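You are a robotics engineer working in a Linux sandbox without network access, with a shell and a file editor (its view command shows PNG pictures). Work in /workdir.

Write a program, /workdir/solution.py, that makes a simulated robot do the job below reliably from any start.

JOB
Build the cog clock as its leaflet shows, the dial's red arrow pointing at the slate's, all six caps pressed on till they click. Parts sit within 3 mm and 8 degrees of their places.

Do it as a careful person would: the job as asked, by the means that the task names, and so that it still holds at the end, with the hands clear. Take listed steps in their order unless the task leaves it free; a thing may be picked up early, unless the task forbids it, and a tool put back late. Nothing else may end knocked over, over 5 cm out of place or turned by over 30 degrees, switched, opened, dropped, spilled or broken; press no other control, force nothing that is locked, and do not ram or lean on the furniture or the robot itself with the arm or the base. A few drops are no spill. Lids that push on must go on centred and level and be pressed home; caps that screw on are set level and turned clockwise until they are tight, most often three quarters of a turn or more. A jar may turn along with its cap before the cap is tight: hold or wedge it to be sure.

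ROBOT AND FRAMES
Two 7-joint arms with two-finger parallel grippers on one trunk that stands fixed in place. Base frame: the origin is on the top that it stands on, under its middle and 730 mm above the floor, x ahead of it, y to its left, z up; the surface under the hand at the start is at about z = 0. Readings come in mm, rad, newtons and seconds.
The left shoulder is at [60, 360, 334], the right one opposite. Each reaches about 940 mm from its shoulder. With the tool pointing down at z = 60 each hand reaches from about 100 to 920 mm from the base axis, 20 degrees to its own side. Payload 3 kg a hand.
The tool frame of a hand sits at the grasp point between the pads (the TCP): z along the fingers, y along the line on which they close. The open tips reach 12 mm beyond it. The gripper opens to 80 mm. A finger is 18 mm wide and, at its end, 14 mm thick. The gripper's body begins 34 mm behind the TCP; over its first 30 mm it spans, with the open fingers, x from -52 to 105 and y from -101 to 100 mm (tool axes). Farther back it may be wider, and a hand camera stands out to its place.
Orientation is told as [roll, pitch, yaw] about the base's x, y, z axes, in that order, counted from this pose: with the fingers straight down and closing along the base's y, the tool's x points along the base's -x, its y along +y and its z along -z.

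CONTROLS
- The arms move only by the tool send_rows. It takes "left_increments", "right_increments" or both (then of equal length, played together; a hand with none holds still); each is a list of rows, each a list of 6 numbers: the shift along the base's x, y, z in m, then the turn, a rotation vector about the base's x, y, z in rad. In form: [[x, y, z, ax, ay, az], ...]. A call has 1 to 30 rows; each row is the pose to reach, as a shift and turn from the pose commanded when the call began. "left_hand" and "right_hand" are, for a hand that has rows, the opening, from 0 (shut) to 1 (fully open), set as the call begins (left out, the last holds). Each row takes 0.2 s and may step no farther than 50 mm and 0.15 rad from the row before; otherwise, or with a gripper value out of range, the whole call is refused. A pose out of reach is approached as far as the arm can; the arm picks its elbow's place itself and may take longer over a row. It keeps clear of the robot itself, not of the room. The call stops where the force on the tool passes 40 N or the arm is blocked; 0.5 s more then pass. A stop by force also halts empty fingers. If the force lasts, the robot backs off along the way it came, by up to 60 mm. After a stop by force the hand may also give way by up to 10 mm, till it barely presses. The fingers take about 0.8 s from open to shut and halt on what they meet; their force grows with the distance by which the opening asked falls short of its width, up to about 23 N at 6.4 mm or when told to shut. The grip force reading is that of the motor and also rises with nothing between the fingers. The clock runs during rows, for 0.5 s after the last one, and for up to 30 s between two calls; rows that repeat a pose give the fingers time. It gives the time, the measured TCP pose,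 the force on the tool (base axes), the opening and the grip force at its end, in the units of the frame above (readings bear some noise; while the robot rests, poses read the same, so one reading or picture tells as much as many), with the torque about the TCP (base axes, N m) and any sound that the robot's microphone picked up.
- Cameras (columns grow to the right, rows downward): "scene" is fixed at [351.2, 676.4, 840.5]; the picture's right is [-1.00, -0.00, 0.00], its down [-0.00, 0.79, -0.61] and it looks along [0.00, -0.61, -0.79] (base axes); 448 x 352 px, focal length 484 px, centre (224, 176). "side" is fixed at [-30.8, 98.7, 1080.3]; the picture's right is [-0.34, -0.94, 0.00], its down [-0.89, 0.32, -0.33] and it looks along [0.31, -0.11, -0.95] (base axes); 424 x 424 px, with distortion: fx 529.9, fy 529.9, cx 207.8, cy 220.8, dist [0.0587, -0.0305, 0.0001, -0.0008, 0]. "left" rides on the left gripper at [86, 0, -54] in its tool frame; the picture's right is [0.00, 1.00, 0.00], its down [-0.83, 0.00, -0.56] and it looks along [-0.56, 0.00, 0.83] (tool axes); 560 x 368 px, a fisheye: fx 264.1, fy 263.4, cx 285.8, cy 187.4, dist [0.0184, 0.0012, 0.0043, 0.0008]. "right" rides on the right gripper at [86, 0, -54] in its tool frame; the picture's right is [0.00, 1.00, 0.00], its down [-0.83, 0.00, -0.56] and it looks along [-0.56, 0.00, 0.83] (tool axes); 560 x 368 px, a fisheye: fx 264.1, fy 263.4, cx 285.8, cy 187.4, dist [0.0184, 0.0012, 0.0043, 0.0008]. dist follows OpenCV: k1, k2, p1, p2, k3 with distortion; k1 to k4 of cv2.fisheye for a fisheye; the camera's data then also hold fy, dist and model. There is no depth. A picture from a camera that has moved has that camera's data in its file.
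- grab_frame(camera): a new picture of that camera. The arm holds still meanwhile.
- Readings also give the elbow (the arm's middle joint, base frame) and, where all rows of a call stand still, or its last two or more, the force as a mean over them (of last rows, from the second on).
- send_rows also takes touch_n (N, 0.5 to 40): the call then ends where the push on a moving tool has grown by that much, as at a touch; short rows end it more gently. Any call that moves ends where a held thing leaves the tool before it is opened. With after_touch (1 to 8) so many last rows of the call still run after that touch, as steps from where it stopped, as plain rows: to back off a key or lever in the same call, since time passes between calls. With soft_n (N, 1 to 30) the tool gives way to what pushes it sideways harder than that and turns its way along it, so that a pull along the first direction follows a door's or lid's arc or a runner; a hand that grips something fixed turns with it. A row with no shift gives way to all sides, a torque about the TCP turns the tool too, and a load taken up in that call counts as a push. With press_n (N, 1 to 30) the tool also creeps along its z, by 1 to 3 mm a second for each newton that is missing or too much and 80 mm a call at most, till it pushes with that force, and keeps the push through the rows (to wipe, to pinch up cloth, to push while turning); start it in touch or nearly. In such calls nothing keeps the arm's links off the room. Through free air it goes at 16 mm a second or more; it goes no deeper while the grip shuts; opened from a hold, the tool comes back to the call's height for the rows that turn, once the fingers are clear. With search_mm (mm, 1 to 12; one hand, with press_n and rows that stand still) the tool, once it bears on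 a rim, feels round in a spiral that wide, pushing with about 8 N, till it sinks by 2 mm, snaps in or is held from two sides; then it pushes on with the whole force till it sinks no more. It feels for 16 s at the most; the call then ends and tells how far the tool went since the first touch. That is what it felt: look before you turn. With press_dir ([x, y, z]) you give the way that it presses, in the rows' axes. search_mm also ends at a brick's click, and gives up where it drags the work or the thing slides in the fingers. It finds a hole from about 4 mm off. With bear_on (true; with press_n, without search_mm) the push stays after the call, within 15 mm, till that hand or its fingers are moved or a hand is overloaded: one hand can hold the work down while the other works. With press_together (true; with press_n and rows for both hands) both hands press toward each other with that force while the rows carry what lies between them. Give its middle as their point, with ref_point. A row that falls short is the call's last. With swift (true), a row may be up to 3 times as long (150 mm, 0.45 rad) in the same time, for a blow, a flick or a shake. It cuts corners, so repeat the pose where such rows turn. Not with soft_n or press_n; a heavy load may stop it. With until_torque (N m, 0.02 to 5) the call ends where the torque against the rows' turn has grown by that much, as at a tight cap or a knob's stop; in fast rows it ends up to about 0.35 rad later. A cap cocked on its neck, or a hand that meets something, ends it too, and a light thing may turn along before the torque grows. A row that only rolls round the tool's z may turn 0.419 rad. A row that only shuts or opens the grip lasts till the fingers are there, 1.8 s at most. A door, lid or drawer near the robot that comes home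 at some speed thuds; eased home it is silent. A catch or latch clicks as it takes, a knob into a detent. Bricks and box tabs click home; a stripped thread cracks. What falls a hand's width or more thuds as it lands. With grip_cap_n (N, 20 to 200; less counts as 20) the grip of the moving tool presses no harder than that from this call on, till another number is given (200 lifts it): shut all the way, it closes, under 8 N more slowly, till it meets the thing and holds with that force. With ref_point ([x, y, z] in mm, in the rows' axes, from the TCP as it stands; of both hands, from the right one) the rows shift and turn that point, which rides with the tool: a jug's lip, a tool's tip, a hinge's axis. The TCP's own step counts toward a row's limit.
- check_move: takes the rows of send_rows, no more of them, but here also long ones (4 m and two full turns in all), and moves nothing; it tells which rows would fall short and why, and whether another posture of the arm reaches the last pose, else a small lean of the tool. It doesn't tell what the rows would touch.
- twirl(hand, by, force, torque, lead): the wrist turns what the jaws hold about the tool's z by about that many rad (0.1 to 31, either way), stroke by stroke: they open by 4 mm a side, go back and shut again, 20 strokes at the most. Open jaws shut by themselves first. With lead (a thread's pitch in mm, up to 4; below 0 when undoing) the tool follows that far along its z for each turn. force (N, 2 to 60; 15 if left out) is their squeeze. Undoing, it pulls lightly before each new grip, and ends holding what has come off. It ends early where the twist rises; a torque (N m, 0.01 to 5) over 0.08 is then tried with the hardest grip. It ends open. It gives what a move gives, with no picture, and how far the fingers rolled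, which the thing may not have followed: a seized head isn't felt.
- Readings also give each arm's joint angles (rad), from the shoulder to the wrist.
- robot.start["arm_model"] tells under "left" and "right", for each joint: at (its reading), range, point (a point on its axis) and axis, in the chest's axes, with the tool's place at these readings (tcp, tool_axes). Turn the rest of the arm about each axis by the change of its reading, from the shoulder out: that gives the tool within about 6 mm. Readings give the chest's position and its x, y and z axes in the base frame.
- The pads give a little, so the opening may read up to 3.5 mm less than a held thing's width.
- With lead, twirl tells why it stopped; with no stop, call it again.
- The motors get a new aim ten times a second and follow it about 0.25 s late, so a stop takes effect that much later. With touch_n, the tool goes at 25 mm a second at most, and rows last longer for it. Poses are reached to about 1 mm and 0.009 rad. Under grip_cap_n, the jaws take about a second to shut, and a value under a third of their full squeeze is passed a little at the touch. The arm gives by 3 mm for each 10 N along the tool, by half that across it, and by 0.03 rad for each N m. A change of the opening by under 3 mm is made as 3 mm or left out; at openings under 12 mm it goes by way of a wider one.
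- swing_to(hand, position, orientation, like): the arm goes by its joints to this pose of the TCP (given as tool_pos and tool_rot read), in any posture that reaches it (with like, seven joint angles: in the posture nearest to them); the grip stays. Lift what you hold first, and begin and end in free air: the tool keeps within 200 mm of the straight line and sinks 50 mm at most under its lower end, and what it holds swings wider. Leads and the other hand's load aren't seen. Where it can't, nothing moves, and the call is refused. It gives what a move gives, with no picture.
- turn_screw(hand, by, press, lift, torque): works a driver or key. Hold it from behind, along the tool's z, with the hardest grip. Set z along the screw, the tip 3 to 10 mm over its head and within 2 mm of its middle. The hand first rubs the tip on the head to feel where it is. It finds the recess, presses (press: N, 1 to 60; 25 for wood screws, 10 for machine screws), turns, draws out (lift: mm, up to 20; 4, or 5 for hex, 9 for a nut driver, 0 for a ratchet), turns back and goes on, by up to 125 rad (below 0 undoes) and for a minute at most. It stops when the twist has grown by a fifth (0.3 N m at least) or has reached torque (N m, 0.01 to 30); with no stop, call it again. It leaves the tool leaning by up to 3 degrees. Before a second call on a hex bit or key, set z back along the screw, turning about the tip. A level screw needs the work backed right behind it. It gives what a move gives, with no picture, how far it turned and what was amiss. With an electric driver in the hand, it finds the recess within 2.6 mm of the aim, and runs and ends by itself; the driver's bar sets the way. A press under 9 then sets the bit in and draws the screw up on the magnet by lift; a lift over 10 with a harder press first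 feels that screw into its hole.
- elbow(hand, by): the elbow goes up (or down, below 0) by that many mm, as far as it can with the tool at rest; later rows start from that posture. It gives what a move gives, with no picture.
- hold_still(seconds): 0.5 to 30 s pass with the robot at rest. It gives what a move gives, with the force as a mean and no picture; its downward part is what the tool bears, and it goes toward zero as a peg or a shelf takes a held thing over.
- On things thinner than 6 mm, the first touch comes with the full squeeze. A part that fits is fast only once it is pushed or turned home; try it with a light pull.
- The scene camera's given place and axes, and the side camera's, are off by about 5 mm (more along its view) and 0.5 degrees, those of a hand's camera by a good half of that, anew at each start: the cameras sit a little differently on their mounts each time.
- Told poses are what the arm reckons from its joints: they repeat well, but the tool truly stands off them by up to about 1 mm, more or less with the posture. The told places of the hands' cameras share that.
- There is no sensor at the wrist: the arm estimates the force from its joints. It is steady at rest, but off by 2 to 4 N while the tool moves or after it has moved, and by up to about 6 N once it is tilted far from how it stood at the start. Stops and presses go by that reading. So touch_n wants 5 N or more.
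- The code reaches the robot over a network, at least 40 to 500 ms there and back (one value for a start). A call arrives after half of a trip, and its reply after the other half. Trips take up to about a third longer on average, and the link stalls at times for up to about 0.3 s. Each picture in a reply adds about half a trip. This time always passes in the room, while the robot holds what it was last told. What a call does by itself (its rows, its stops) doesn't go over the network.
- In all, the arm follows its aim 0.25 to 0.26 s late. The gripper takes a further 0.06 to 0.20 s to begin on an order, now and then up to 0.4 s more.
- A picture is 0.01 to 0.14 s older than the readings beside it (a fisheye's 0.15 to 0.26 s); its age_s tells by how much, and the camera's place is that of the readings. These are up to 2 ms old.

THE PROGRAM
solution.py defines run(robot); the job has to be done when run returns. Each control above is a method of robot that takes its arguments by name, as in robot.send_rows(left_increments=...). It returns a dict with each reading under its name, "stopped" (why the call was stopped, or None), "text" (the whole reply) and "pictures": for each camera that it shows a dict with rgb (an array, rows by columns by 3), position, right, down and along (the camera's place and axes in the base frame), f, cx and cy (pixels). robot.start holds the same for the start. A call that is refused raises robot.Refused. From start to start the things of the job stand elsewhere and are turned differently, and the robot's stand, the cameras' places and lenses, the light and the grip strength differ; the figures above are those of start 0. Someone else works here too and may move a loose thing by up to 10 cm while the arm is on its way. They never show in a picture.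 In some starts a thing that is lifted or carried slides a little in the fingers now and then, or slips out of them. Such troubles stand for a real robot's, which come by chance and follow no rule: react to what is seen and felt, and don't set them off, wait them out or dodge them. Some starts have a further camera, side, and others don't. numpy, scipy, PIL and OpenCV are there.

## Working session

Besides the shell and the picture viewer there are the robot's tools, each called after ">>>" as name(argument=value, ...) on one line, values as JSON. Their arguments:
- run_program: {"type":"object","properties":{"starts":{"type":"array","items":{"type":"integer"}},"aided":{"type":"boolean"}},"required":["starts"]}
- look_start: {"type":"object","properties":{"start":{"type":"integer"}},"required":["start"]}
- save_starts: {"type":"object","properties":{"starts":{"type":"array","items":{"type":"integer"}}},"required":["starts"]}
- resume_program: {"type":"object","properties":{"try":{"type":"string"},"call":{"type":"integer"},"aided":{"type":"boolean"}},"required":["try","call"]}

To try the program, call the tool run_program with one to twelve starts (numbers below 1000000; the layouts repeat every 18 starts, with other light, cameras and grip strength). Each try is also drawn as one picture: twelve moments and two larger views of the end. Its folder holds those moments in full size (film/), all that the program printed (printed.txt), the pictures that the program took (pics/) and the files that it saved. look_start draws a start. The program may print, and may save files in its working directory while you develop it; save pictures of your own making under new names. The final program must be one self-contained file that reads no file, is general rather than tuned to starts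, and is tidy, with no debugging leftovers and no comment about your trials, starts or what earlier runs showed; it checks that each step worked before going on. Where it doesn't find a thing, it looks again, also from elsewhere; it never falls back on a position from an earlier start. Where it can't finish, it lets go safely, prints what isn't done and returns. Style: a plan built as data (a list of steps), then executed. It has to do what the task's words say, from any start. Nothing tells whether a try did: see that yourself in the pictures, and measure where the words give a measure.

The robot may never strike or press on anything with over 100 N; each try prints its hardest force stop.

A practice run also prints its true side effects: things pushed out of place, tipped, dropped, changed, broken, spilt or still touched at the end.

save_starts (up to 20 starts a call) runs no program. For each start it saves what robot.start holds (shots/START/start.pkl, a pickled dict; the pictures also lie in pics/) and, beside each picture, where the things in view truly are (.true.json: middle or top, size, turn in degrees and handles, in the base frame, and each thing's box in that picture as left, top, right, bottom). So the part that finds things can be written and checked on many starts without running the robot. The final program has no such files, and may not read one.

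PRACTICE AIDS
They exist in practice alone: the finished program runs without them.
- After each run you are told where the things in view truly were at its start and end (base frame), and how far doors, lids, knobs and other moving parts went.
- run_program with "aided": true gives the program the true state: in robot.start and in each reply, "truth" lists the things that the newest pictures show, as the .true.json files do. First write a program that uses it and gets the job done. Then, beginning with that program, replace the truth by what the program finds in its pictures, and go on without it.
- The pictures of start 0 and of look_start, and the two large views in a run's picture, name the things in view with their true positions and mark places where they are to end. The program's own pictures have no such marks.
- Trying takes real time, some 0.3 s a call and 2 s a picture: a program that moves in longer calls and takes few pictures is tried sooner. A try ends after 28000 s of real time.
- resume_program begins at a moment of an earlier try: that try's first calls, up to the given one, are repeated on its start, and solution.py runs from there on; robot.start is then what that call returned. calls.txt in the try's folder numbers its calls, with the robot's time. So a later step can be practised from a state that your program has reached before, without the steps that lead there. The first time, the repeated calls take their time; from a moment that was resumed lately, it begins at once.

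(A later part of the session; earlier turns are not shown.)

>>> run_program(starts=[1009,1030,1050,1071,1090,1113,1130,1150,1160,1183,1205,1213])

```text
start 1009: the program ran to its end; ended at 1679 s after 1071 calls; force stops 1, the hardest at 40 N; side effects: none; picture: runs/062_start1009/film.png
truly, at the start (base frame, mm): slate plaque middle [365.0, 0.0, 52.0], turned -90.0 degrees; big brass wheel middle [472.0, 306.0, 18.0], turned 164.0 degrees; copper wheel middle [460.0, 200.0, 18.0], turned -90.0 degrees; short spacer middle [135.0, 211.0, 5.0], turned -165.0 degrees; big steel wheel middle [489.0, -315.0, 18.0], turned -92.0 degrees; teal wheel middle [476.0, -168.0, 18.0], turned 128.0 degrees; short spacer middle [218.0, 118.0, 17.0], turned 50.0 degrees; small brass wheel middle [330.0, 203.0, 18.0], turned -180.0 degrees; middle spacer middle [227.0, 327.0, 22.0], turned -142.0 degrees; tall spacer middle [154.0, 118.0, 15.0], turned 146.0 degrees; clock dial middle [335.0, -292.0, 18.0], turned -90.0 degrees; hour hand middle [147.0, -41.0, 5.0], turned -101.0 degrees; minute hand middle [140.0, 61.0, 5.0], turned -33.0 degrees; pearl cap middle [237.0, 165.0, 18.0], turned -90.0 degrees; pearl cap middle [143.0, -162.0, 6.0], turned 113.0 degrees; pearl cap middle [65.0, 158.0, 6.0], turned 98.0 degrees
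truly, at the end (base frame, mm): slate plaque middle [368.0, -1.0, 52.0], turned -90.0 degrees; big brass wheel middle [399.0, 63.0, 30.0], turned 150.0 degrees; copper wheel middle [344.0, 75.0, 40.0], turned -90.0 degrees; short spacer middle [386.0, -79.0, 29.0], turned -150.0 degrees; big steel wheel middle [335.0, -63.0, 30.0], turned -164.0 degrees; teal wheel middle [386.0, -79.0, 40.0], turned 91.0 degrees; short spacer middle [344.0, 75.0, 29.0], turned -54.0 degrees; small brass wheel middle [421.0, -51.0, 50.0], turned 150.0 degrees; middle spacer middle [421.0, -51.0, 34.0], turned -140.0 degrees; tall spacer middle [368.0, -1.0, 39.0], turned 147.0 degrees; clock dial middle [369.0, -1.0, 60.0], turned -89.0 degrees; hour hand middle [375.0, 8.0, 71.0], turned -33.0 degrees; minute hand middle [377.0, -15.0, 80.0], turned -147.0 degrees; pearl cap middle [335.0, -63.0, 42.0], turned -90.0 degrees; pearl cap middle [398.0, 63.0, 42.0], turned 115.0 degrees; pearl cap middle [386.0, -79.0, 52.0], turned 101.0 degrees
middle spacer: the middle spacer slipped out of the fingers
The clock is built.

start 1030: the program ran to its end; ended at 1342 s after 1041 calls; force stops 0; side effects: none; picture: runs/062_start1030/film.png
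truly, at the start (base frame, mm): slate plaque middle [424.0, -15.0, 52.0], turned -100.0 degrees; big brass wheel middle [493.0, 294.0, 18.0], turned 175.0 degrees; copper wheel middle [386.0, 161.0, 18.0], turned -175.0 degrees; short spacer middle [190.0, 311.0, 17.0], turned 49.0 degrees; big steel wheel middle [508.0, -352.0, 18.0], turned -54.0 degrees; teal wheel middle [443.0, -216.0, 18.0], turned -47.0 degrees; short spacer middle [279.0, 168.0, 17.0], turned -156.0 degrees; small brass wheel middle [387.0, 231.0, 18.0], turned -173.0 degrees; middle spacer middle [274.0, 406.0, 10.0], turned -87.0 degrees; tall spacer middle [162.0, 208.0, 15.0], turned 131.0 degrees; clock dial middle [323.0, -334.0, 18.0], turned -69.0 degrees; hour hand middle [220.0, -24.0, 17.0], turned -13.0 degrees; minute hand middle [139.0, -246.0, 5.0], turned 73.0 degrees; pearl cap middle [96.0, 170.0, 6.0], turned 20.0 degrees; pearl cap middle [207.0, -147.0, 18.0], turned 13.0 degrees; pearl cap middle [61.0, 244.0, 6.0], turned 16.0 degrees
truly, at the end (base frame, mm): slate plaque middle [427.0, -14.0, 52.0], turned -100.0 degrees; big brass wheel middle [468.0, 44.0, 30.0], turned -99.0 degrees; copper wheel middle [416.0, 65.0, 40.0], turned 118.0 degrees; short spacer middle [431.0, -94.0, 29.0], turned -2.0 degrees; big steel wheel middle [384.0, -70.0, 30.0], turned -100.0 degrees; teal wheel middle [431.0, -94.0, 40.0], turned -99.0 degrees; short spacer middle [416.0, 65.0, 29.0], turned -46.0 degrees; small brass wheel middle [470.0, -72.0, 50.0], turned -99.0 degrees; middle spacer middle [471.0, -72.0, 34.0], turned -94.0 degrees; tall spacer middle [427.0, -14.0, 39.0], turned 137.0 degrees; clock dial middle [428.0, -14.0, 60.0], turned -98.0 degrees; hour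 hand middle [435.0, -6.0, 71.0], turned -42.0 degrees; minute hand middle [433.0, -30.0, 80.0], turned -159.0 degrees; pearl cap middle [431.0, -94.0, 52.0], turned 25.0 degrees; pearl cap middle [383.0, -70.0, 42.0], turned -89.0 degrees; pearl cap middle [427.0, -14.0, 91.0], turned 42.0 degrees
The clock is built.

start 1050: the program ran to its end; ended at 1508 s after 1134 calls; force stops 0; side effects: none; picture: runs/062_start1050/film.png
truly, at the start (base frame, mm): slate plaque middle [412.0, -117.0, 52.0], turned 1.0 degrees; big brass wheel middle [532.0, 219.0, 15.0], turned 61.0 degrees; copper wheel middle [370.0, 199.0, 18.0], turned 90.0 degrees; short spacer middle [208.0, 203.0, 17.0], turned 22.0 degrees; big steel wheel middle [522.0, -458.0, 18.0], turned -172.0 degrees; teal wheel middle [435.0, -327.0, 18.0], turned 56.0 degrees; short spacer middle [245.0, 206.0, 17.0], turned -75.0 degrees; small brass wheel middle [378.0, 127.0, 18.0], turned -129.0 degrees; middle spacer middle [159.0, 203.0, 10.0], turned -124.0 degrees; tall spacer middle [297.0, 216.0, 27.0], turned -49.0 degrees; clock dial middle [332.0, -411.0, 18.0], turned 82.0 degrees; hour hand middle [189.0, -242.0, 17.0], turned 147.0 degrees; minute hand middle [213.0, -149.0, 17.0], turned 66.0 degrees; pearl cap middle [147.0, 121.0, 6.0], turned 64.0 degrees; pearl cap middle [58.0, -203.0, 6.0], turned -124.0 degrees; pearl cap middle [181.0, 85.0, 6.0], turned -101.0 degrees
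truly, at the end (base frame, mm): slate plaque middle [413.0, -115.0, 52.0], turned 1.0 degrees; big brass wheel middle [348.0, -86.0, 30.0], turned 120.0 degrees; copper wheel middle [337.0, -140.0, 40.0], turned 72.0 degrees; short spacer middle [490.0, -96.0, 29.0], turned 75.0 degrees; big steel wheel middle [475.0, -148.0, 30.0], turned -143.0 degrees; teal wheel middle [490.0, -97.0, 40.0], turned -89.0 degrees; short spacer middle [337.0, -140.0, 29.0], turned -164.0 degrees; small brass wheel middle [462.0, -62.0, 50.0], turned 2.0 degrees; middle spacer middle [462.0, -62.0, 34.0], turned -111.0 degrees; tall spacer middle [413.0, -114.0, 39.0], turned -48.0 degrees; clock dial middle [413.0, -114.0, 60.0], turned -9.0 degrees; hour hand middle [404.0, -108.0, 71.0], turned 55.0 degrees; minute hand middle [427.0, -106.0, 80.0], turned -59.0 degrees; pearl cap middle [337.0, -140.0, 52.0], turned 65.0 degrees; pearl cap middle [348.0, -86.0, 42.0], turned -110.0 degrees; pearl cap middle [462.0, -62.0, 62.0], turned -119.0 degrees
dial: the dial slipped out of the fingers
hour hand: the hour hand does not sit right
The clock is built.

start 1071: the program ran to its end; ended at 2204 s after 1613 calls; force stops 0; side effects: none; picture: runs/062_start1071/film.png
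truly, at the start (base frame, mm): slate plaque middle [315.0, 0.0, 52.0], turned -90.0 degrees; big brass wheel middle [330.0, 300.0, 18.0], turned -123.0 degrees; copper wheel middle [402.0, 171.0, 18.0], turned -103.0 degrees; short spacer middle [153.0, 156.0, 17.0], turned -19.0 degrees; big steel wheel middle [457.0, -331.0, 18.0], turned -93.0 degrees; teal wheel middle [427.0, -235.0, 18.0], turned -17.0 degrees; short spacer middle [158.0, 200.0, 17.0], turned -78.0 degrees; small brass wheel middle [315.0, 190.0, 18.0], turned -90.0 degrees; middle spacer middle [131.0, 248.0, 10.0], turned -68.0 degrees; tall spacer middle [103.0, 168.0, 15.0], turned 104.0 degrees; clock dial middle [259.0, -278.0, 18.0], turned 155.0 degrees; hour hand middle [112.0, 46.0, 5.0], turned -128.0 degrees; minute hand middle [173.0, -52.0, 17.0], turned -167.0 degrees; pearl cap middle [63.0, 159.0, 6.0], turned -140.0 degrees; pearl cap middle [187.0, -144.0, 18.0], turned 114.0 degrees; pearl cap middle [-29.0, 111.0, 6.0], turned -106.0 degrees
truly, at the end (base frame, mm): slate plaque middle [317.0, -1.0, 52.0], turned -90.0 degrees; big brass wheel middle [347.0, 63.0, 30.0], turned -90.0 degrees; copper wheel middle [293.0, 75.0, 40.0], turned -161.0 degrees; short spacer middle [334.0, -79.0, 29.0], turned -51.0 degrees; big steel wheel middle [283.0, -63.0, 30.0], turned -89.0 degrees; teal wheel middle [334.0, -79.0, 40.0], turned 0.0 degrees; short spacer middle [293.0, 75.0, 29.0], turned 71.0 degrees; small brass wheel middle [369.0, -51.0, 50.0], turned -91.0 degrees; middle spacer middle [369.0, -51.0, 34.0], turned -111.0 degrees; tall spacer middle [317.0, -1.0, 39.0], turned 105.0 degrees; clock dial middle [317.0, 0.0, 60.0], turned -91.0 degrees; hour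 hand middle [323.0, 8.0, 71.0], turned -32.0 degrees; minute hand middle [324.0, -16.0, 80.0], turned -153.0 degrees; pearl cap middle [293.0, 75.0, 52.0], turned -121.0 degrees; pearl cap middle [283.0, -63.0, 42.0], turned 64.0 degrees; pearl cap middle [334.0, -79.0, 52.0], turned -159.0 degrees
cap: the fingers met something on their way to the cap
The clock is built.

start 1090: the program ran to its end; ended at 1712 s after 1261 calls; force stops 0; side effects: none; picture: runs/062_start1090/film.png
truly, at the start (base frame, mm): slate plaque middle [397.0, -93.0, 52.0], turned 12.0 degrees; big brass wheel middle [344.0, 86.0, 18.0], turned 6.0 degrees; copper wheel middle [497.0, 187.0, 18.0], turned 2.0 degrees; short spacer middle [182.0, 313.0, 8.0], turned 94.0 degrees; big steel wheel middle [523.0, -344.0, 17.0], turned -45.0 degrees; teal wheel middle [422.0, -323.0, 18.0], turned 119.0 degrees; short spacer middle [257.0, 288.0, 17.0], turned 127.0 degrees; small brass wheel middle [353.0, 267.0, 18.0], turned 19.0 degrees; middle spacer middle [290.0, 403.0, 10.0], turned -54.0 degrees; tall spacer middle [299.0, 301.0, 27.0], turned 78.0 degrees; clock dial middle [307.0, -277.0, 18.0], turned 92.0 degrees; hour hand middle [237.0, 97.0, 17.0], turned -39.0 degrees; minute hand middle [136.0, -55.0, 5.0], turned 127.0 degrees; pearl cap middle [125.0, 136.0, 6.0], turned -97.0 degrees; pearl cap middle [205.0, -188.0, 18.0], turned 78.0 degrees; pearl cap middle [260.0, 231.0, 18.0], turned 53.0 degrees
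truly, at the end (base frame, mm): slate plaque middle [400.0, -94.0, 52.0], turned 12.0 degrees; big brass wheel middle [331.0, -79.0, 30.0], turned -48.0 degrees; copper wheel middle [330.0, -133.0, 40.0], turned 13.0 degrees; short spacer middle [473.0, -61.0, 29.0], turned 62.0 degrees; big steel wheel middle [468.0, -115.0, 30.0], turned 13.0 degrees; teal wheel middle [472.0, -61.0, 40.0], turned 102.0 degrees; short spacer middle [330.0, -134.0, 29.0], turned 77.0 degrees; small brass wheel middle [438.0, -33.0, 50.0], turned 12.0 degrees; middle spacer middle [438.0, -33.0, 34.0], turned -40.0 degrees; tall spacer middle [400.0, -95.0, 39.0], turned 39.0 degrees; clock dial middle [400.0, -94.0, 60.0], turned 12.0 degrees; hour hand middle [390.0, -91.0, 71.0], turned 69.0 degrees; minute hand middle [412.0, -83.0, 80.0], turned -49.0 degrees; pearl cap middle [472.0, -61.0, 52.0], turned -112.0 degrees; pearl cap middle [467.0, -114.0, 42.0], turned 58.0 degrees; pearl cap middle [438.0, -33.0, 62.0], turned 53.0 degrees
tall spacer: the tall spacer has jammed or tipped on its pin
tall spacer: the tall spacer has jammed or tipped on its pin
hour hand: the hour hand has jammed or tipped on its pin
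The clock is built.

start 1113: the program ran to its end; ended at 1810 s after 1070 calls; force stops 0; side effects: none; picture: runs/062_start1113/film.png
truly, at the start (base frame, mm): slate plaque middle [375.0, 34.0, 52.0], turned -172.0 degrees; big brass wheel middle [450.0, 310.0, 18.0], turned -90.0 degrees; copper wheel middle [485.0, 209.0, 18.0], turned -29.0 degrees; short spacer middle [206.0, 217.0, 17.0], turned 42.0 degrees; big steel wheel middle [476.0, -333.0, 18.0], turned -107.0 degrees; teal wheel middle [442.0, -197.0, 18.0], turned 170.0 degrees; short spacer middle [283.0, 384.0, 8.0], turned -179.0 degrees; small brass wheel middle [363.0, 234.0, 18.0], turned 143.0 degrees; middle spacer middle [244.0, 303.0, 22.0], turned -13.0 degrees; tall spacer middle [287.0, 229.0, 27.0], turned 86.0 degrees; clock dial middle [335.0, -292.0, 18.0], turned -90.0 degrees; hour hand middle [195.0, -309.0, 17.0], turned 113.0 degrees; minute hand middle [98.0, -118.0, 5.0], turned 149.0 degrees; pearl cap middle [200.0, 152.0, 18.0], turned 175.0 degrees; pearl cap middle [197.0, -175.0, 18.0], turned -68.0 degrees; pearl cap middle [254.0, 245.0, 18.0], turned 73.0 degrees
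truly, at the end (base frame, mm): slate plaque middle [376.0, 34.0, 52.0], turned -173.0 degrees; big brass wheel middle [444.0, 12.0, 30.0], turned -113.0 degrees; copper wheel middle [448.0, 68.0, 40.0], turned -29.0 degrees; short spacer middle [449.0, 68.0, 29.0], turned 25.0 degrees; big steel wheel middle [310.0, 60.0, 30.0], turned 43.0 degrees; teal wheel middle [301.0, 7.0, 40.0], turned -172.0 degrees; short spacer middle [301.0, 7.0, 29.0], turned 36.0 degrees; small brass wheel middle [333.0, -24.0, 50.0], turned -172.0 degrees; middle spacer middle [333.0, -24.0, 34.0], turned -79.0 degrees; tall spacer middle [376.0, 34.0, 39.0], turned 85.0 degrees; clock dial middle [376.0, 34.0, 60.0], turned -172.0 degrees; hour hand middle [386.0, 30.0, 71.0], turned -115.0 degrees; minute hand middle [363.0, 24.0, 80.0], turned 128.0 degrees; pearl cap middle [448.0, 68.0, 52.0], turned -161.0 degrees; pearl cap middle [376.0, 34.0, 91.0], turned -34.0 degrees; pearl cap middle [443.0, 12.0, 42.0], turned 67.0 degrees
short spacer: the short spacer is not on its pin
hour hand: the hour hand can't be brought to its pin as it is held
The clock is built.

start 1130: the program ran to its end; ended at 1995 s after 1613 calls; force stops 0; side effects: none; picture: runs/062_start1130/film.png
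truly, at the start (base frame, mm): slate plaque middle [365.0, -50.0, 52.0], turned -90.0 degrees; big brass wheel middle [329.0, 142.0, 18.0], turned 49.0 degrees; copper wheel middle [475.0, 158.0, 18.0], turned 64.0 degrees; short spacer middle [251.0, 189.0, 17.0], turned -179.0 degrees; big steel wheel middle [489.0, -385.0, 18.0], turned 74.0 degrees; teal wheel middle [433.0, -224.0, 18.0], turned 37.0 degrees; short spacer middle [177.0, 210.0, 8.0], turned -88.0 degrees; small brass wheel middle [499.0, -15.0, 18.0], turned 72.0 degrees; middle spacer middle [282.0, 330.0, 10.0], turned -108.0 degrees; tall spacer middle [164.0, 300.0, 8.0], turned 88.0 degrees; clock dial middle [335.0, -342.0, 18.0], turned -90.0 degrees; hour hand middle [187.0, -69.0, 16.0], turned -89.0 degrees; minute hand middle [326.0, -467.0, 5.0], turned 172.0 degrees; pearl cap middle [226.0, 61.0, 18.0], turned 10.0 degrees; pearl cap middle [204.0, -168.0, 18.0], turned 23.0 degrees; pearl cap middle [227.0, 132.0, 18.0], turned -58.0 degrees
truly, at the end (base frame, mm): slate plaque middle [363.0, -55.0, 52.0], turned -91.0 degrees; big brass wheel middle [432.0, 136.0, 18.0], turned 76.0 degrees; copper wheel middle [340.0, 21.0, 40.0], turned 56.0 degrees; short spacer middle [340.0, 21.0, 29.0], turned 47.0 degrees; big steel wheel middle [328.0, -117.0, 30.0], turned 53.0 degrees; teal wheel middle [379.0, -133.0, 40.0], turned 1.0 degrees; short spacer middle [379.0, -133.0, 29.0], turned -102.0 degrees; small brass wheel middle [414.0, -105.0, 50.0], turned 30.0 degrees; middle spacer middle [415.0, -105.0, 34.0], turned -105.0 degrees; tall spacer middle [363.0, -55.0, 39.0], turned 47.0 degrees; clock dial middle [363.0, -55.0, 60.0], turned -89.0 degrees; hour hand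 middle [369.0, -46.0, 71.0], turned -34.0 degrees; minute hand middle [371.0, -70.0, 80.0], turned -151.0 degrees; pearl cap middle [431.0, 135.0, 30.0], turned -52.0 degrees; pearl cap middle [328.0, -117.0, 42.0], turned 38.0 degrees; pearl cap middle [394.0, 9.0, 42.0], turned 0.0 degrees
tall spacer: the tall spacer has jammed or tipped on its pin
cap: the cap slipped out of the fingers
cap: the left arm was stopped on its way
Stopping: no cap is to be found.
Not done: the cap on the centre pin.

start 1150: the program ran to its end; ended at 1549 s after 1181 calls; force stops 0; side effects: none; picture: runs/062_start1150/film.png
truly, at the start (base frame, mm): slate plaque middle [365.0, 0.0, 52.0], turned -90.0 degrees; big brass wheel middle [525.0, 315.0, 17.0], turned 86.0 degrees; copper wheel middle [397.0, 298.0, 18.0], turned -34.0 degrees; short spacer middle [306.0, 165.0, 17.0], turned -23.0 degrees; big steel wheel middle [475.0, -289.0, 18.0], turned -5.0 degrees; teal wheel middle [437.0, -179.0, 18.0], turned 147.0 degrees; short spacer middle [152.0, 198.0, 5.0], turned -173.0 degrees; small brass wheel middle [333.0, 223.0, 18.0], turned -90.0 degrees; middle spacer middle [141.0, 233.0, 10.0], turned 43.0 degrees; tall spacer middle [176.0, 337.0, 15.0], turned 57.0 degrees; clock dial middle [328.0, -332.0, 18.0], turned 129.0 degrees; hour hand middle [118.0, -21.0, 5.0], turned 128.0 degrees; minute hand middle [99.0, -118.0, 5.0], turned 168.0 degrees; pearl cap middle [203.0, 186.0, 18.0], turned -170.0 degrees; pearl cap middle [173.0, -138.0, 6.0], turned 169.0 degrees; pearl cap middle [237.0, 220.0, 18.0], turned -90.0 degrees
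truly, at the end (base frame, mm): slate plaque middle [368.0, 3.0, 52.0], turned -89.0 degrees; big brass wheel middle [397.0, 68.0, 30.0], turned -149.0 degrees; copper wheel middle [343.0, 79.0, 40.0], turned -90.0 degrees; short spacer middle [343.0, 79.0, 29.0], turned -22.0 degrees; big steel wheel middle [335.0, -59.0, 30.0], turned -161.0 degrees; teal wheel middle [386.0, -75.0, 40.0], turned -179.0 degrees; short spacer middle [386.0, -75.0, 29.0], turned -175.0 degrees; small brass wheel middle [421.0, -46.0, 50.0], turned -89.0 degrees; middle spacer middle [420.0, -46.0, 34.0], turned 42.0 degrees; tall spacer middle [368.0, 3.0, 39.0], turned 74.0 degrees; clock dial middle [368.0, 3.0, 60.0], turned -88.0 degrees; hour hand middle [373.0, 12.0, 71.0], turned -31.0 degrees; minute hand middle [377.0, -11.0, 80.0], turned -148.0 degrees; pearl cap middle [368.0, 3.0, 91.0], turned -171.0 degrees; pearl cap middle [335.0, -60.0, 42.0], turned 177.0 degrees; pearl cap middle [343.0, 78.0, 52.0], turned -84.0 degrees
big brass wheel: the big brass wheel has jammed or tipped on its pin
small brass wheel: the small brass wheel has jammed or tipped on its pin
cap: the fingers met something on their way to the cap
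The clock is built.

start 1160: the program ran to its end; ended at 1565 s after 1085 calls; force stops 0; side effects: none; picture: runs/062_start1160/film.png
truly, at the start (base frame, mm): slate plaque middle [371.0, 19.0, 52.0], turned -88.0 degrees; big brass wheel middle [423.0, 360.0, 18.0], turned 165.0 degrees; copper wheel middle [380.0, 231.0, 18.0], turned -61.0 degrees; short spacer middle [166.0, 447.0, 5.0], turned 161.0 degrees; big steel wheel middle [385.0, -294.0, 18.0], turned 96.0 degrees; teal wheel middle [499.0, -206.0, 6.0], turned 81.0 degrees; short spacer middle [159.0, 272.0, 17.0], turned -40.0 degrees; small brass wheel middle [302.0, 254.0, 18.0], turned -106.0 degrees; middle spacer middle [161.0, 173.0, 22.0], turned -88.0 degrees; tall spacer middle [91.0, 203.0, 15.0], turned -8.0 degrees; clock dial middle [285.0, -242.0, 18.0], turned -90.0 degrees; hour hand middle [33.0, -218.0, 5.0], turned 47.0 degrees; minute hand middle [181.0, 72.0, 17.0], turned 127.0 degrees; pearl cap middle [37.0, 198.0, 6.0], turned 49.0 degrees; pearl cap middle [173.0, -56.0, 18.0], turned 117.0 degrees; pearl cap middle [5.0, 236.0, 6.0], turned 105.0 degrees
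truly, at the end (base frame, mm): slate plaque middle [369.0, 16.0, 52.0], turned -88.0 degrees; big brass wheel middle [397.0, 80.0, 30.0], turned 152.0 degrees; copper wheel middle [342.0, 91.0, 40.0], turned -89.0 degrees; short spacer middle [388.0, -61.0, 29.0], turned 117.0 degrees; big steel wheel middle [336.0, -47.0, 30.0], turned -16.0 degrees; teal wheel middle [388.0, -61.0, 40.0], turned 92.0 degrees; short spacer middle [342.0, 91.0, 29.0], turned -100.0 degrees; small brass wheel middle [422.0, -32.0, 50.0], turned 151.0 degrees; middle spacer middle [422.0, -32.0, 34.0], turned -69.0 degrees; tall spacer middle [368.0, 16.0, 39.0], turned -9.0 degrees; clock dial middle [368.0, 16.0, 60.0], turned -89.0 degrees; hour hand middle [374.0, 25.0, 71.0], turned -31.0 degrees; minute hand middle [377.0, 2.0, 80.0], turned -149.0 degrees; pearl cap middle [388.0, -61.0, 52.0], turned 28.0 degrees; pearl cap middle [397.0, 81.0, 42.0], turned 119.0 degrees; pearl cap middle [369.0, 16.0, 91.0], turned 121.0 degrees
The clock is built.

start 1183: the program ran to its end; ended at 1739 s after 1254 calls; force stops 1, the hardest at 73 N; side effects: none; picture: runs/062_start1183/film.png
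truly, at the start (base frame, mm): slate plaque middle [371.0, -111.0, 52.0], turned -159.0 degrees; big brass wheel middle [510.0, 204.0, 18.0], turned 94.0 degrees; copper wheel middle [365.0, 195.0, 18.0], turned -172.0 degrees; short spacer middle [200.0, 214.0, 17.0], turned 169.0 degrees; big steel wheel middle [442.0, -364.0, 18.0], turned 86.0 degrees; teal wheel middle [409.0, -279.0, 18.0], turned 177.0 degrees; short spacer middle [99.0, 61.0, 5.0], turned 6.0 degrees; small brass wheel middle [423.0, 59.0, 18.0], turned -57.0 degrees; middle spacer middle [163.0, 96.0, 10.0], turned -59.0 degrees; tall spacer middle [257.0, 304.0, 8.0], turned -4.0 degrees; clock dial middle [335.0, -392.0, 18.0], turned -90.0 degrees; hour hand middle [146.0, -427.0, 5.0], turned 83.0 degrees; minute hand middle [263.0, -500.0, 5.0], turned 146.0 degrees; pearl cap middle [181.0, 34.0, 6.0], turned 72.0 degrees; pearl cap middle [156.0, -177.0, 6.0], turned -134.0 degrees; pearl cap middle [239.0, 175.0, 18.0], turned 159.0 degrees
truly, at the end (base frame, mm): slate plaque middle [371.0, -113.0, 52.0], turned -159.0 degrees; big brass wheel middle [441.0, -118.0, 30.0], turned 142.0 degrees; copper wheel middle [433.0, -63.0, 40.0], turned -158.0 degrees; short spacer middle [305.0, -157.0, 29.0], turned -83.0 degrees; big steel wheel middle [301.0, -104.0, 30.0], turned 55.0 degrees; teal wheel middle [304.0, -158.0, 40.0], turned -159.0 degrees; short spacer middle [433.0, -64.0, 29.0], turned 59.0 degrees; small brass wheel middle [343.0, -180.0, 50.0], turned -39.0 degrees; middle spacer middle [343.0, -179.0, 34.0], turned -84.0 degrees; tall spacer middle [371.0, -114.0, 39.0], turned 27.0 degrees; clock dial middle [372.0, -113.0, 60.0], turned -159.0 degrees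; hour hand middle [381.0, -115.0, 71.0], turned -102.0 degrees; minute hand middle [361.0, -126.0, 80.0], turned 141.0 degrees; pearl cap middle [371.0, -113.0, 91.0], turned 57.0 degrees; pearl cap middle [442.0, -118.0, 42.0], turned 57.0 degrees; pearl cap middle [433.0, -63.0, 52.0], turned 165.0 degrees
short spacer: the short spacer does not sit right
short spacer: the right arm was stopped on its way
The clock is built.

start 1205: the program ran to its end; ended at 1783 s after 1289 calls; force stops 0; side effects: none; picture: runs/062_start1205/film.png
truly, at the start (base frame, mm): slate plaque middle [315.0, -50.0, 52.0], turned -90.0 degrees; big brass wheel middle [421.0, 239.0, 18.0], turned 24.0 degrees; copper wheel middle [446.0, 145.0, 18.0], turned -97.0 degrees; short spacer middle [178.0, 112.0, 17.0], turned 108.0 degrees; big steel wheel middle [403.0, -393.0, 18.0], turned -11.0 degrees; teal wheel middle [427.0, -215.0, 18.0], turned 65.0 degrees; short spacer middle [148.0, 243.0, 17.0], turned 157.0 degrees; small brass wheel middle [309.0, 158.0, 18.0], turned 157.0 degrees; middle spacer middle [248.0, 120.0, 22.0], turned -56.0 degrees; tall spacer middle [96.0, 257.0, 15.0], turned -123.0 degrees; clock dial middle [285.0, -342.0, 18.0], turned -90.0 degrees; hour hand middle [173.0, -379.0, 17.0], turned 37.0 degrees; minute hand middle [153.0, -52.0, 17.0], turned 122.0 degrees; pearl cap middle [96.0, 77.0, 6.0], turned 122.0 degrees; pearl cap middle [120.0, -222.0, 6.0], turned -175.0 degrees; pearl cap middle [149.0, 190.0, 18.0], turned -31.0 degrees
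truly, at the end (base frame, mm): slate plaque middle [315.0, -53.0, 52.0], turned -90.0 degrees; big brass wheel middle [345.0, 10.0, 30.0], turned 30.0 degrees; copper wheel middle [291.0, 23.0, 40.0], turned -162.0 degrees; short spacer middle [332.0, -131.0, 29.0], turned 98.0 degrees; big steel wheel middle [281.0, -116.0, 30.0], turned -90.0 degrees; teal wheel middle [332.0, -132.0, 40.0], turned -179.0 degrees; short spacer middle [292.0, 22.0, 29.0], turned -77.0 degrees; small brass wheel middle [367.0, -104.0, 50.0], turned 150.0 degrees; middle spacer middle [367.0, -104.0, 34.0], turned -54.0 degrees; tall spacer middle [316.0, -54.0, 39.0], turned -104.0 degrees; clock dial middle [315.0, -54.0, 60.0], turned -90.0 degrees; hour hand middle [321.0, -44.0, 71.0], turned -33.0 degrees; minute hand middle [324.0, -68.0, 80.0], turned -150.0 degrees; pearl cap middle [291.0, 23.0, 52.0], turned 135.0 degrees; pearl cap middle [332.0, -131.0, 52.0], turned -163.0 degrees; pearl cap middle [281.0, -115.0, 42.0], turned 7.0 degrees
tall spacer: the fingers met something on their way to the tall spacer
The clock is built.

start 1213: the program ran to its end; ended at 1547 s after 1213 calls; force stops 0; side effects: none; picture: runs/062_start1213/film.png
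truly, at the start (base frame, mm): slate plaque middle [357.0, -22.0, 52.0], turned -91.0 degrees; big brass wheel middle [447.0, 286.0, 18.0], turned -91.0 degrees; copper wheel middle [454.0, 201.0, 18.0], turned 1.0 degrees; short spacer middle [197.0, 111.0, 17.0], turned -155.0 degrees; big steel wheel middle [543.0, -353.0, 6.0], turned -142.0 degrees; teal wheel middle [406.0, -221.0, 18.0], turned -54.0 degrees; short spacer middle [246.0, 114.0, 17.0], turned 174.0 degrees; small brass wheel middle [355.0, 196.0, 18.0], turned 172.0 degrees; middle spacer middle [271.0, 232.0, 22.0], turned 128.0 degrees; tall spacer middle [324.0, 373.0, 8.0], turned -12.0 degrees; clock dial middle [322.0, -314.0, 18.0], turned -91.0 degrees; hour hand middle [238.0, -312.0, 17.0], turned 123.0 degrees; minute hand middle [237.0, 22.0, 17.0], turned 136.0 degrees; pearl cap middle [160.0, 255.0, 6.0], turned 13.0 degrees; pearl cap middle [183.0, -157.0, 18.0], turned 57.0 degrees; pearl cap middle [217.0, 214.0, 18.0], turned 84.0 degrees
truly, at the end (base frame, mm): slate plaque middle [359.0, -20.0, 52.0], turned -91.0 degrees; big brass wheel middle [390.0, 44.0, 30.0], turned -91.0 degrees; copper wheel middle [336.0, 57.0, 40.0], turned -21.0 degrees; short spacer middle [373.0, -98.0, 29.0], turned -157.0 degrees; big steel wheel middle [323.0, -81.0, 30.0], turned -163.0 degrees; teal wheel middle [373.0, -98.0, 40.0], turned 0.0 degrees; short spacer middle [337.0, 57.0, 29.0], turned 72.0 degrees; small brass wheel middle [409.0, -70.0, 50.0], turned 150.0 degrees; middle spacer middle [409.0, -71.0, 34.0], turned 126.0 degrees; tall spacer middle [358.0, -20.0, 39.0], turned 36.0 degrees; clock dial middle [358.0, -19.0, 60.0], turned -91.0 degrees; hour hand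 middle [365.0, -11.0, 71.0], turned -34.0 degrees; minute hand middle [366.0, -34.0, 80.0], turned -152.0 degrees; pearl cap middle [374.0, -98.0, 52.0], turned 53.0 degrees; pearl cap middle [409.0, -71.0, 62.0], turned 52.0 degrees; pearl cap middle [336.0, 57.0, 52.0], turned 99.0 degrees
short spacer: the short spacer does not sit right
cap: the cap slipped out of the fingers
cap: the cap has slid too far in the fingers
The clock is built.
```

```bash
cd /workdir; echo == 1050; sed -n '/STEP.*dial/,$p' runs/062_start1050/log.txt | grep -v "check \|  slate" | cut -c1-175 | head -48; echo == 1183; grep -n -B14 -A3 "passed its limit" runs/062_start1183/log.txt | grep -v "  slate" | cut -c1-200
```

```text
== 1050
STEP 797 dial centre t 1074 cpu 94
 examine 813 p92 [331.2, -410.2, 17.0] 10 -> ('dial', [332.1, -409.6, 18.0], 'tilt 0') 2s
  ELBOW right 179 [331.0, -408.3, 55.3] [-0.2, 0.1, -0.2, 2.9, -2.0, 0.1, -0.7]
 take 822 dial 72 ('right', 14.9, 'hub', [-0.1, 0.0, 11.7], 'tilt', 12, 'yaw', 128, 'j', [0.1, -0.2, 2.9]) p93 sh0.68 d[0.6, 0.1] 2s
  # 825 send_rows {} [436.6, -357.3, 129.0] F [0.1, -0.7, 1.7] w 0.0 the held thing left the tool 
  TROUBLE the dial slipped out of the fingers
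 examine 838 p95 [438.5, -360.8, 25.6] 40 -> ('dial', [424.7, -376.9, 18.0], 'tilt 0') 3s
 take 848 dial 72 ('right', 14.9, 'hub', [-0.3, 0.0, 11.5], 'tilt', 12, 'yaw', -14, 'j', [0.2, 0.1, 2.7]) p96 sh0.71 d[0.1, -0.5] 1s
  load 853 p97 firm sh0.71 net355 d[-0.2, -0.1, -0.2] r[0.2, 0.1] tilt 0 | -74
  entry 857 True nudge,brink (0, 0) [0.3, 0.3] at [-0.1, -0.1] depth 3.6 right
  # 859 send_rows {'touch_n': 8} [412.1, -116.8, 72.1] F [-0.4, 0.5, 2.3] w 14.9 touch 
  seated 861 0.9 
  confirm 862 p98 sh0.82 d[-0.1, 0.2, -0.3] dyaw 0.5 tilt 0
STEP 862 hour hand centre t 1168 cpu 104
 stock 932 6 slate [411.7, -115.5, 24.0] 0.8
 examine 950 p113 [227.4, -155.7, 17.0] 10 -> ('minute hand', [227.8, -155.2, 16.5], 'tilt 0') 4s
 examine 964 p115 [194.2, -232.8, 17.0] 10 -> ('hour hand', [195.0, -231.9, 16.5], 'tilt 0') 4s
 take 983 hour hand 88 ('left', 13.9, 'hub', [-0.3, -0.0, 12.8], 'tilt', 25, 'yaw', 57, 'j', [0.6, 0.2, 2.1]) p116 sh0.55 d[-0.0, 0.2] 1s
  load 987 p117 firm sh0.30 net-14 d[-0.1, -0.1, -0.1] r[0.0, -1.0] tilt 0 | -4
  entry 992 True nudge,brink (0, 0) [-0.3, -0.4] at [-0.3, 0.0] depth 6.7 left
  seated 996 -0.5 
  confirm 997 p118 sh0.56 d[0.2, 0.3, 0.3] dyaw 10.4 tilt 0
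  confirm 1009 p119 sh0.56 d[0.3, 0.5, -0.9] dyaw 8.8 tilt 0
  TROUBLE the hour hand does not sit right
 take 1020 hour hand 88 ('right', 14.9, 'hub', [0.2, -0.0, 3.8], 'tilt', 12, 'yaw', 142, 'j', [0.1, 0.1, 2.6]) p120 sh0.39 d[-0.2, -0.3] 1s
  load 1024 p121 firm sh0.46 net27 d[-0.7, 0.1, -0.0] r[0.1, 0.8] tilt 0 | -13
  entry 1028 True nudge,brink (0, 0) [0.1, 0.3] at [-0.2, 0.4] depth 4.2 right
  seated 1032 -0.2 
  confirm 1033 p122 sh0.37 d[0.1, 0.0, 0.0] dyaw -3.4 tilt 0
STEP 1033 minute hand centre t 1365 cpu 122
 take 1051 minute hand 88 ('left', 14.2, 'hub', [0.5, -0.0, 9.6], 'tilt', 0, 'yaw', -9, 'j', [0.5, 0.0, 2.2]) p123 sh0.69 d[-0.2, -0.0] 1s
  load 1056 p124 firm sh0.36 net11 d[-1.5, 0.1, -0.0] r[0.0, -0.6] tilt 0 | -20
  entry 1061 True nudge,brink (0, 0) [-0.6, -0.6] at [-1.3, 0.4] depth 6.3 left
  seated 1065 -0.3 
  confirm 1066 p125 sh0.56 d[-0.2, 0.2, -1.3] dyaw -0.4 tilt 0
STEP 1066 cap centre t 1414 cpu 124
 examine 1086 p127 [202.3, -337.8, 17.0] 10 -> ('cap', [205.0, -336.9, 18.0], 'tilt 0') 2s
 take 1106 cap 96 ('left', 14.9, 'hub', [-0.3, 0.0, 10.8], 'tilt', 12, 'yaw', 178, 'j', [1.0, 0.5, 1.4]) p128 sh0.58 d[-0.7, -0.2] 1s
  load 1110 p129 firm sh0.53 net16 d[-0.4, 0.0, -0.0] r[-0.0, 0.0] tilt 0 | -6
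  entry 1114 True nudge,brink (0, 0) [0.1, 0.1] at [0.4, 0.8] depth 4.6 left
  # 1115 send_rows {'touch_n': 8} [414.1, -114.6, 102.4] F [-0.8, 1.4, 0.5] w 14.9 touch 
  seated 1117 2.0 
  confirm 1118 p130 sh0.74 d[-0.0, 0.3, 1.5] dyaw 0.0 tilt 0
  # 1126 send_rows {'press_n': 22} [413.3, -114.8, 108.2] F [-4.8, 7.9, 23.3] w 0.0  ['heard: snap']
END 1134 p130 t 1508 cpu 129
== 1183
57-  confirm 405 p55 sh0.55 d[0.1, -0.2, -0.7] dyaw 0.0 tilt 0
58-STEP 405 short spacer right t 532 cpu 45
59- examine 426 p57 [199.2, 212.6, 17.0] 10 -> ('short spacer', [199.9, 212.9, 17.0], 'tilt 0') 5s
60- take 440 short spacer 96 ('right', 14.7, 'hub', [-0.7, -0.0, 10.9], 'tilt', 12, 'yaw', -44, 'j', [0.6, 0.1, 2.1]) p58 sh0.47 d[0.8, -0.4] 1s
61-  load 444 p59 firm sh0.38 net3 d[0.8, -0.1, 0.1] r[0.0, -0.0] tilt 0 | -9
63-  entry 446 True nudge,brink (0, 0) [0.0, 0.0] at [-0.3, -0.3] depth 4.0 right
64-  # 448 send_rows {'touch_n': 8} [304.7, -154.0, 41.8] F [0.0, -0.8, 0.8] w 14.5 touch 
65-  seated 450 2.1 
67-  confirm 451 p60 sh0.31 d[-0.1, 0.0, -0.3] dyaw 0.0 tilt 0
69-  confirm 459 p61 sh0.59 d[-0.3, 0.1, 2.4] dyaw 0.0 tilt 0
70-  TROUBLE the short spacer does not sit right
71:  # 466 send_rows {} [306.5, -148.5, 73.3] F [0.6, -1.1, 1.8] w 80.1 the force on the tool passed its limit at 73 N (the readings are from after the stop) 
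72-  TROUBLE the right arm was stopped on its way
73- take 478 short spacer 96 ('right', 14.5, 'hub', [0.2, 0.0, 10.5], 'tilt', 12, 'yaw', 66, 'j', [0.0, 0.0, 2.8]) p62 sh0.34 d[1.8, 0.4] 1s
74-  load 483 p63 firm sh0.36 net-1 d[-0.8, -0.0, -0.0] r[0.0, -0.0] tilt 0 | -2
```

```bash
cd /workdir && echo == 1130; sed -n '/STEP.*cap upper left/,/STEP.*cap left/p' runs/062_start1130/log.txt | grep -v "check \|  slate" | cut -c1-200 | head -50
```

```text
== 1130
STEP 741 cap upper left t 891 cpu 80
 examine 756 p95 [223.4, 59.8, 17.0] 10 -> ('cap', [225.3, 59.3, 18.0], 'tilt 0') 1s
 take 769 cap 96 ('left', 15.0, 'hub', [0.0, 0.0, 11.3], 'tilt', 12, 'yaw', -46, 'j', [0.2, 0.1, 2.7]) p96 sh0.73 d[-0.1, 0.3] 1s
  load 774 p97 firm sh0.51 net14 d[1.9, 0.0, 0.0] r[0.0, -0.0] tilt 0 | -5
  # 776 send_rows {'touch_n': 10} [395.1, 4.0, 61.6] F [0.7, 1.5, -1.5] w 14.6 touch 
  # 777 send_rows {'touch_n': 10} [395.0, 6.1, 57.5] F [0.1, 2.1, 1.3] w 14.4 touch 
  entry 777 False nudge,brink (0, 0) [0.2, -0.0] at [0.7, 0.6] depth 3.1 left
  load 779 p98 firm sh0.53 net16 d[1.0, -0.0, 0.1] r[0.0, 0.0] tilt 0 | -5
  # 783 send_rows {'touch_n': 10} [395.9, 1.9, 61.4] F [1.1, 0.5, -1.1] w 14.4 touch 
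  # 784 send_rows {'touch_n': 10} [395.8, 2.4, 59.7] F [1.7, -2.1, -2.8] w 0.0 touch 
  TROUBLE the cap slipped out of the fingers
 examine 796 p100 [394.5, 7.6, 33.0] 40 -> ('cap', [393.4, 9.5, 43.0], 'tilt 0') 14s
 take 806 cap 96 ('left', 15.4, 'hub', [0.1, -0.0, 0.7], 'tilt', 12, 'yaw', 20, 'j', [0.4, 0.2, 2.4]) p101 sh0.60 d[0.5, -0.2] 1s
  TROUBLE the left arm was stopped on its way
  # 814 send_rows {'touch_n': 7} [429.8, 136.1, 32.9] F [0.1, -1.1, -1.2] w 15.4 touch 
 aside 816 [429.6, 136.1, 18.0] tilt 0
 examine 827 p103 [429.6, 136.1, 18.0] 12 -> None 1s
 examine 837 p105 [225.3, 132.1, 17.0] 10 -> ('cap', [226.6, 130.5, 18.0], 'tilt 0') 1s
 take 846 cap 96 ('left', 14.8, 'hub', [-0.1, -0.0, 11.6], 'tilt', 25, 'yaw', -73, 'j', [0.1, 0.0, 2.8]) p106 sh0.74 d[-0.0, -0.1] 1s
  load 851 p107 firm sh0.71 net36 d[1.4, -0.1, 0.0] r[0.0, -0.0] tilt 0 | -5
  entry 855 True nudge,brink (0, 0) [-0.5, 0.1] at [-0.3, 0.8] depth 5.3 left
  # 856 send_rows {'touch_n': 8} [400.3, 8.1, 54.5] F [-0.5, 0.4, 0.4] w 14.8 touch 
  seated 858 2.5 
  confirm 859 p108 sh0.86 d[-0.2, 0.2, 1.9] dyaw 0.0 tilt 1
  # 865 send_rows {'press_n': 14} [393.7, 8.4, 60.8] F [-2.7, 1.3, 13.9] w 0.0  ['heard: snap']
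STEP 867 cap left t 1061 cpu 103
```

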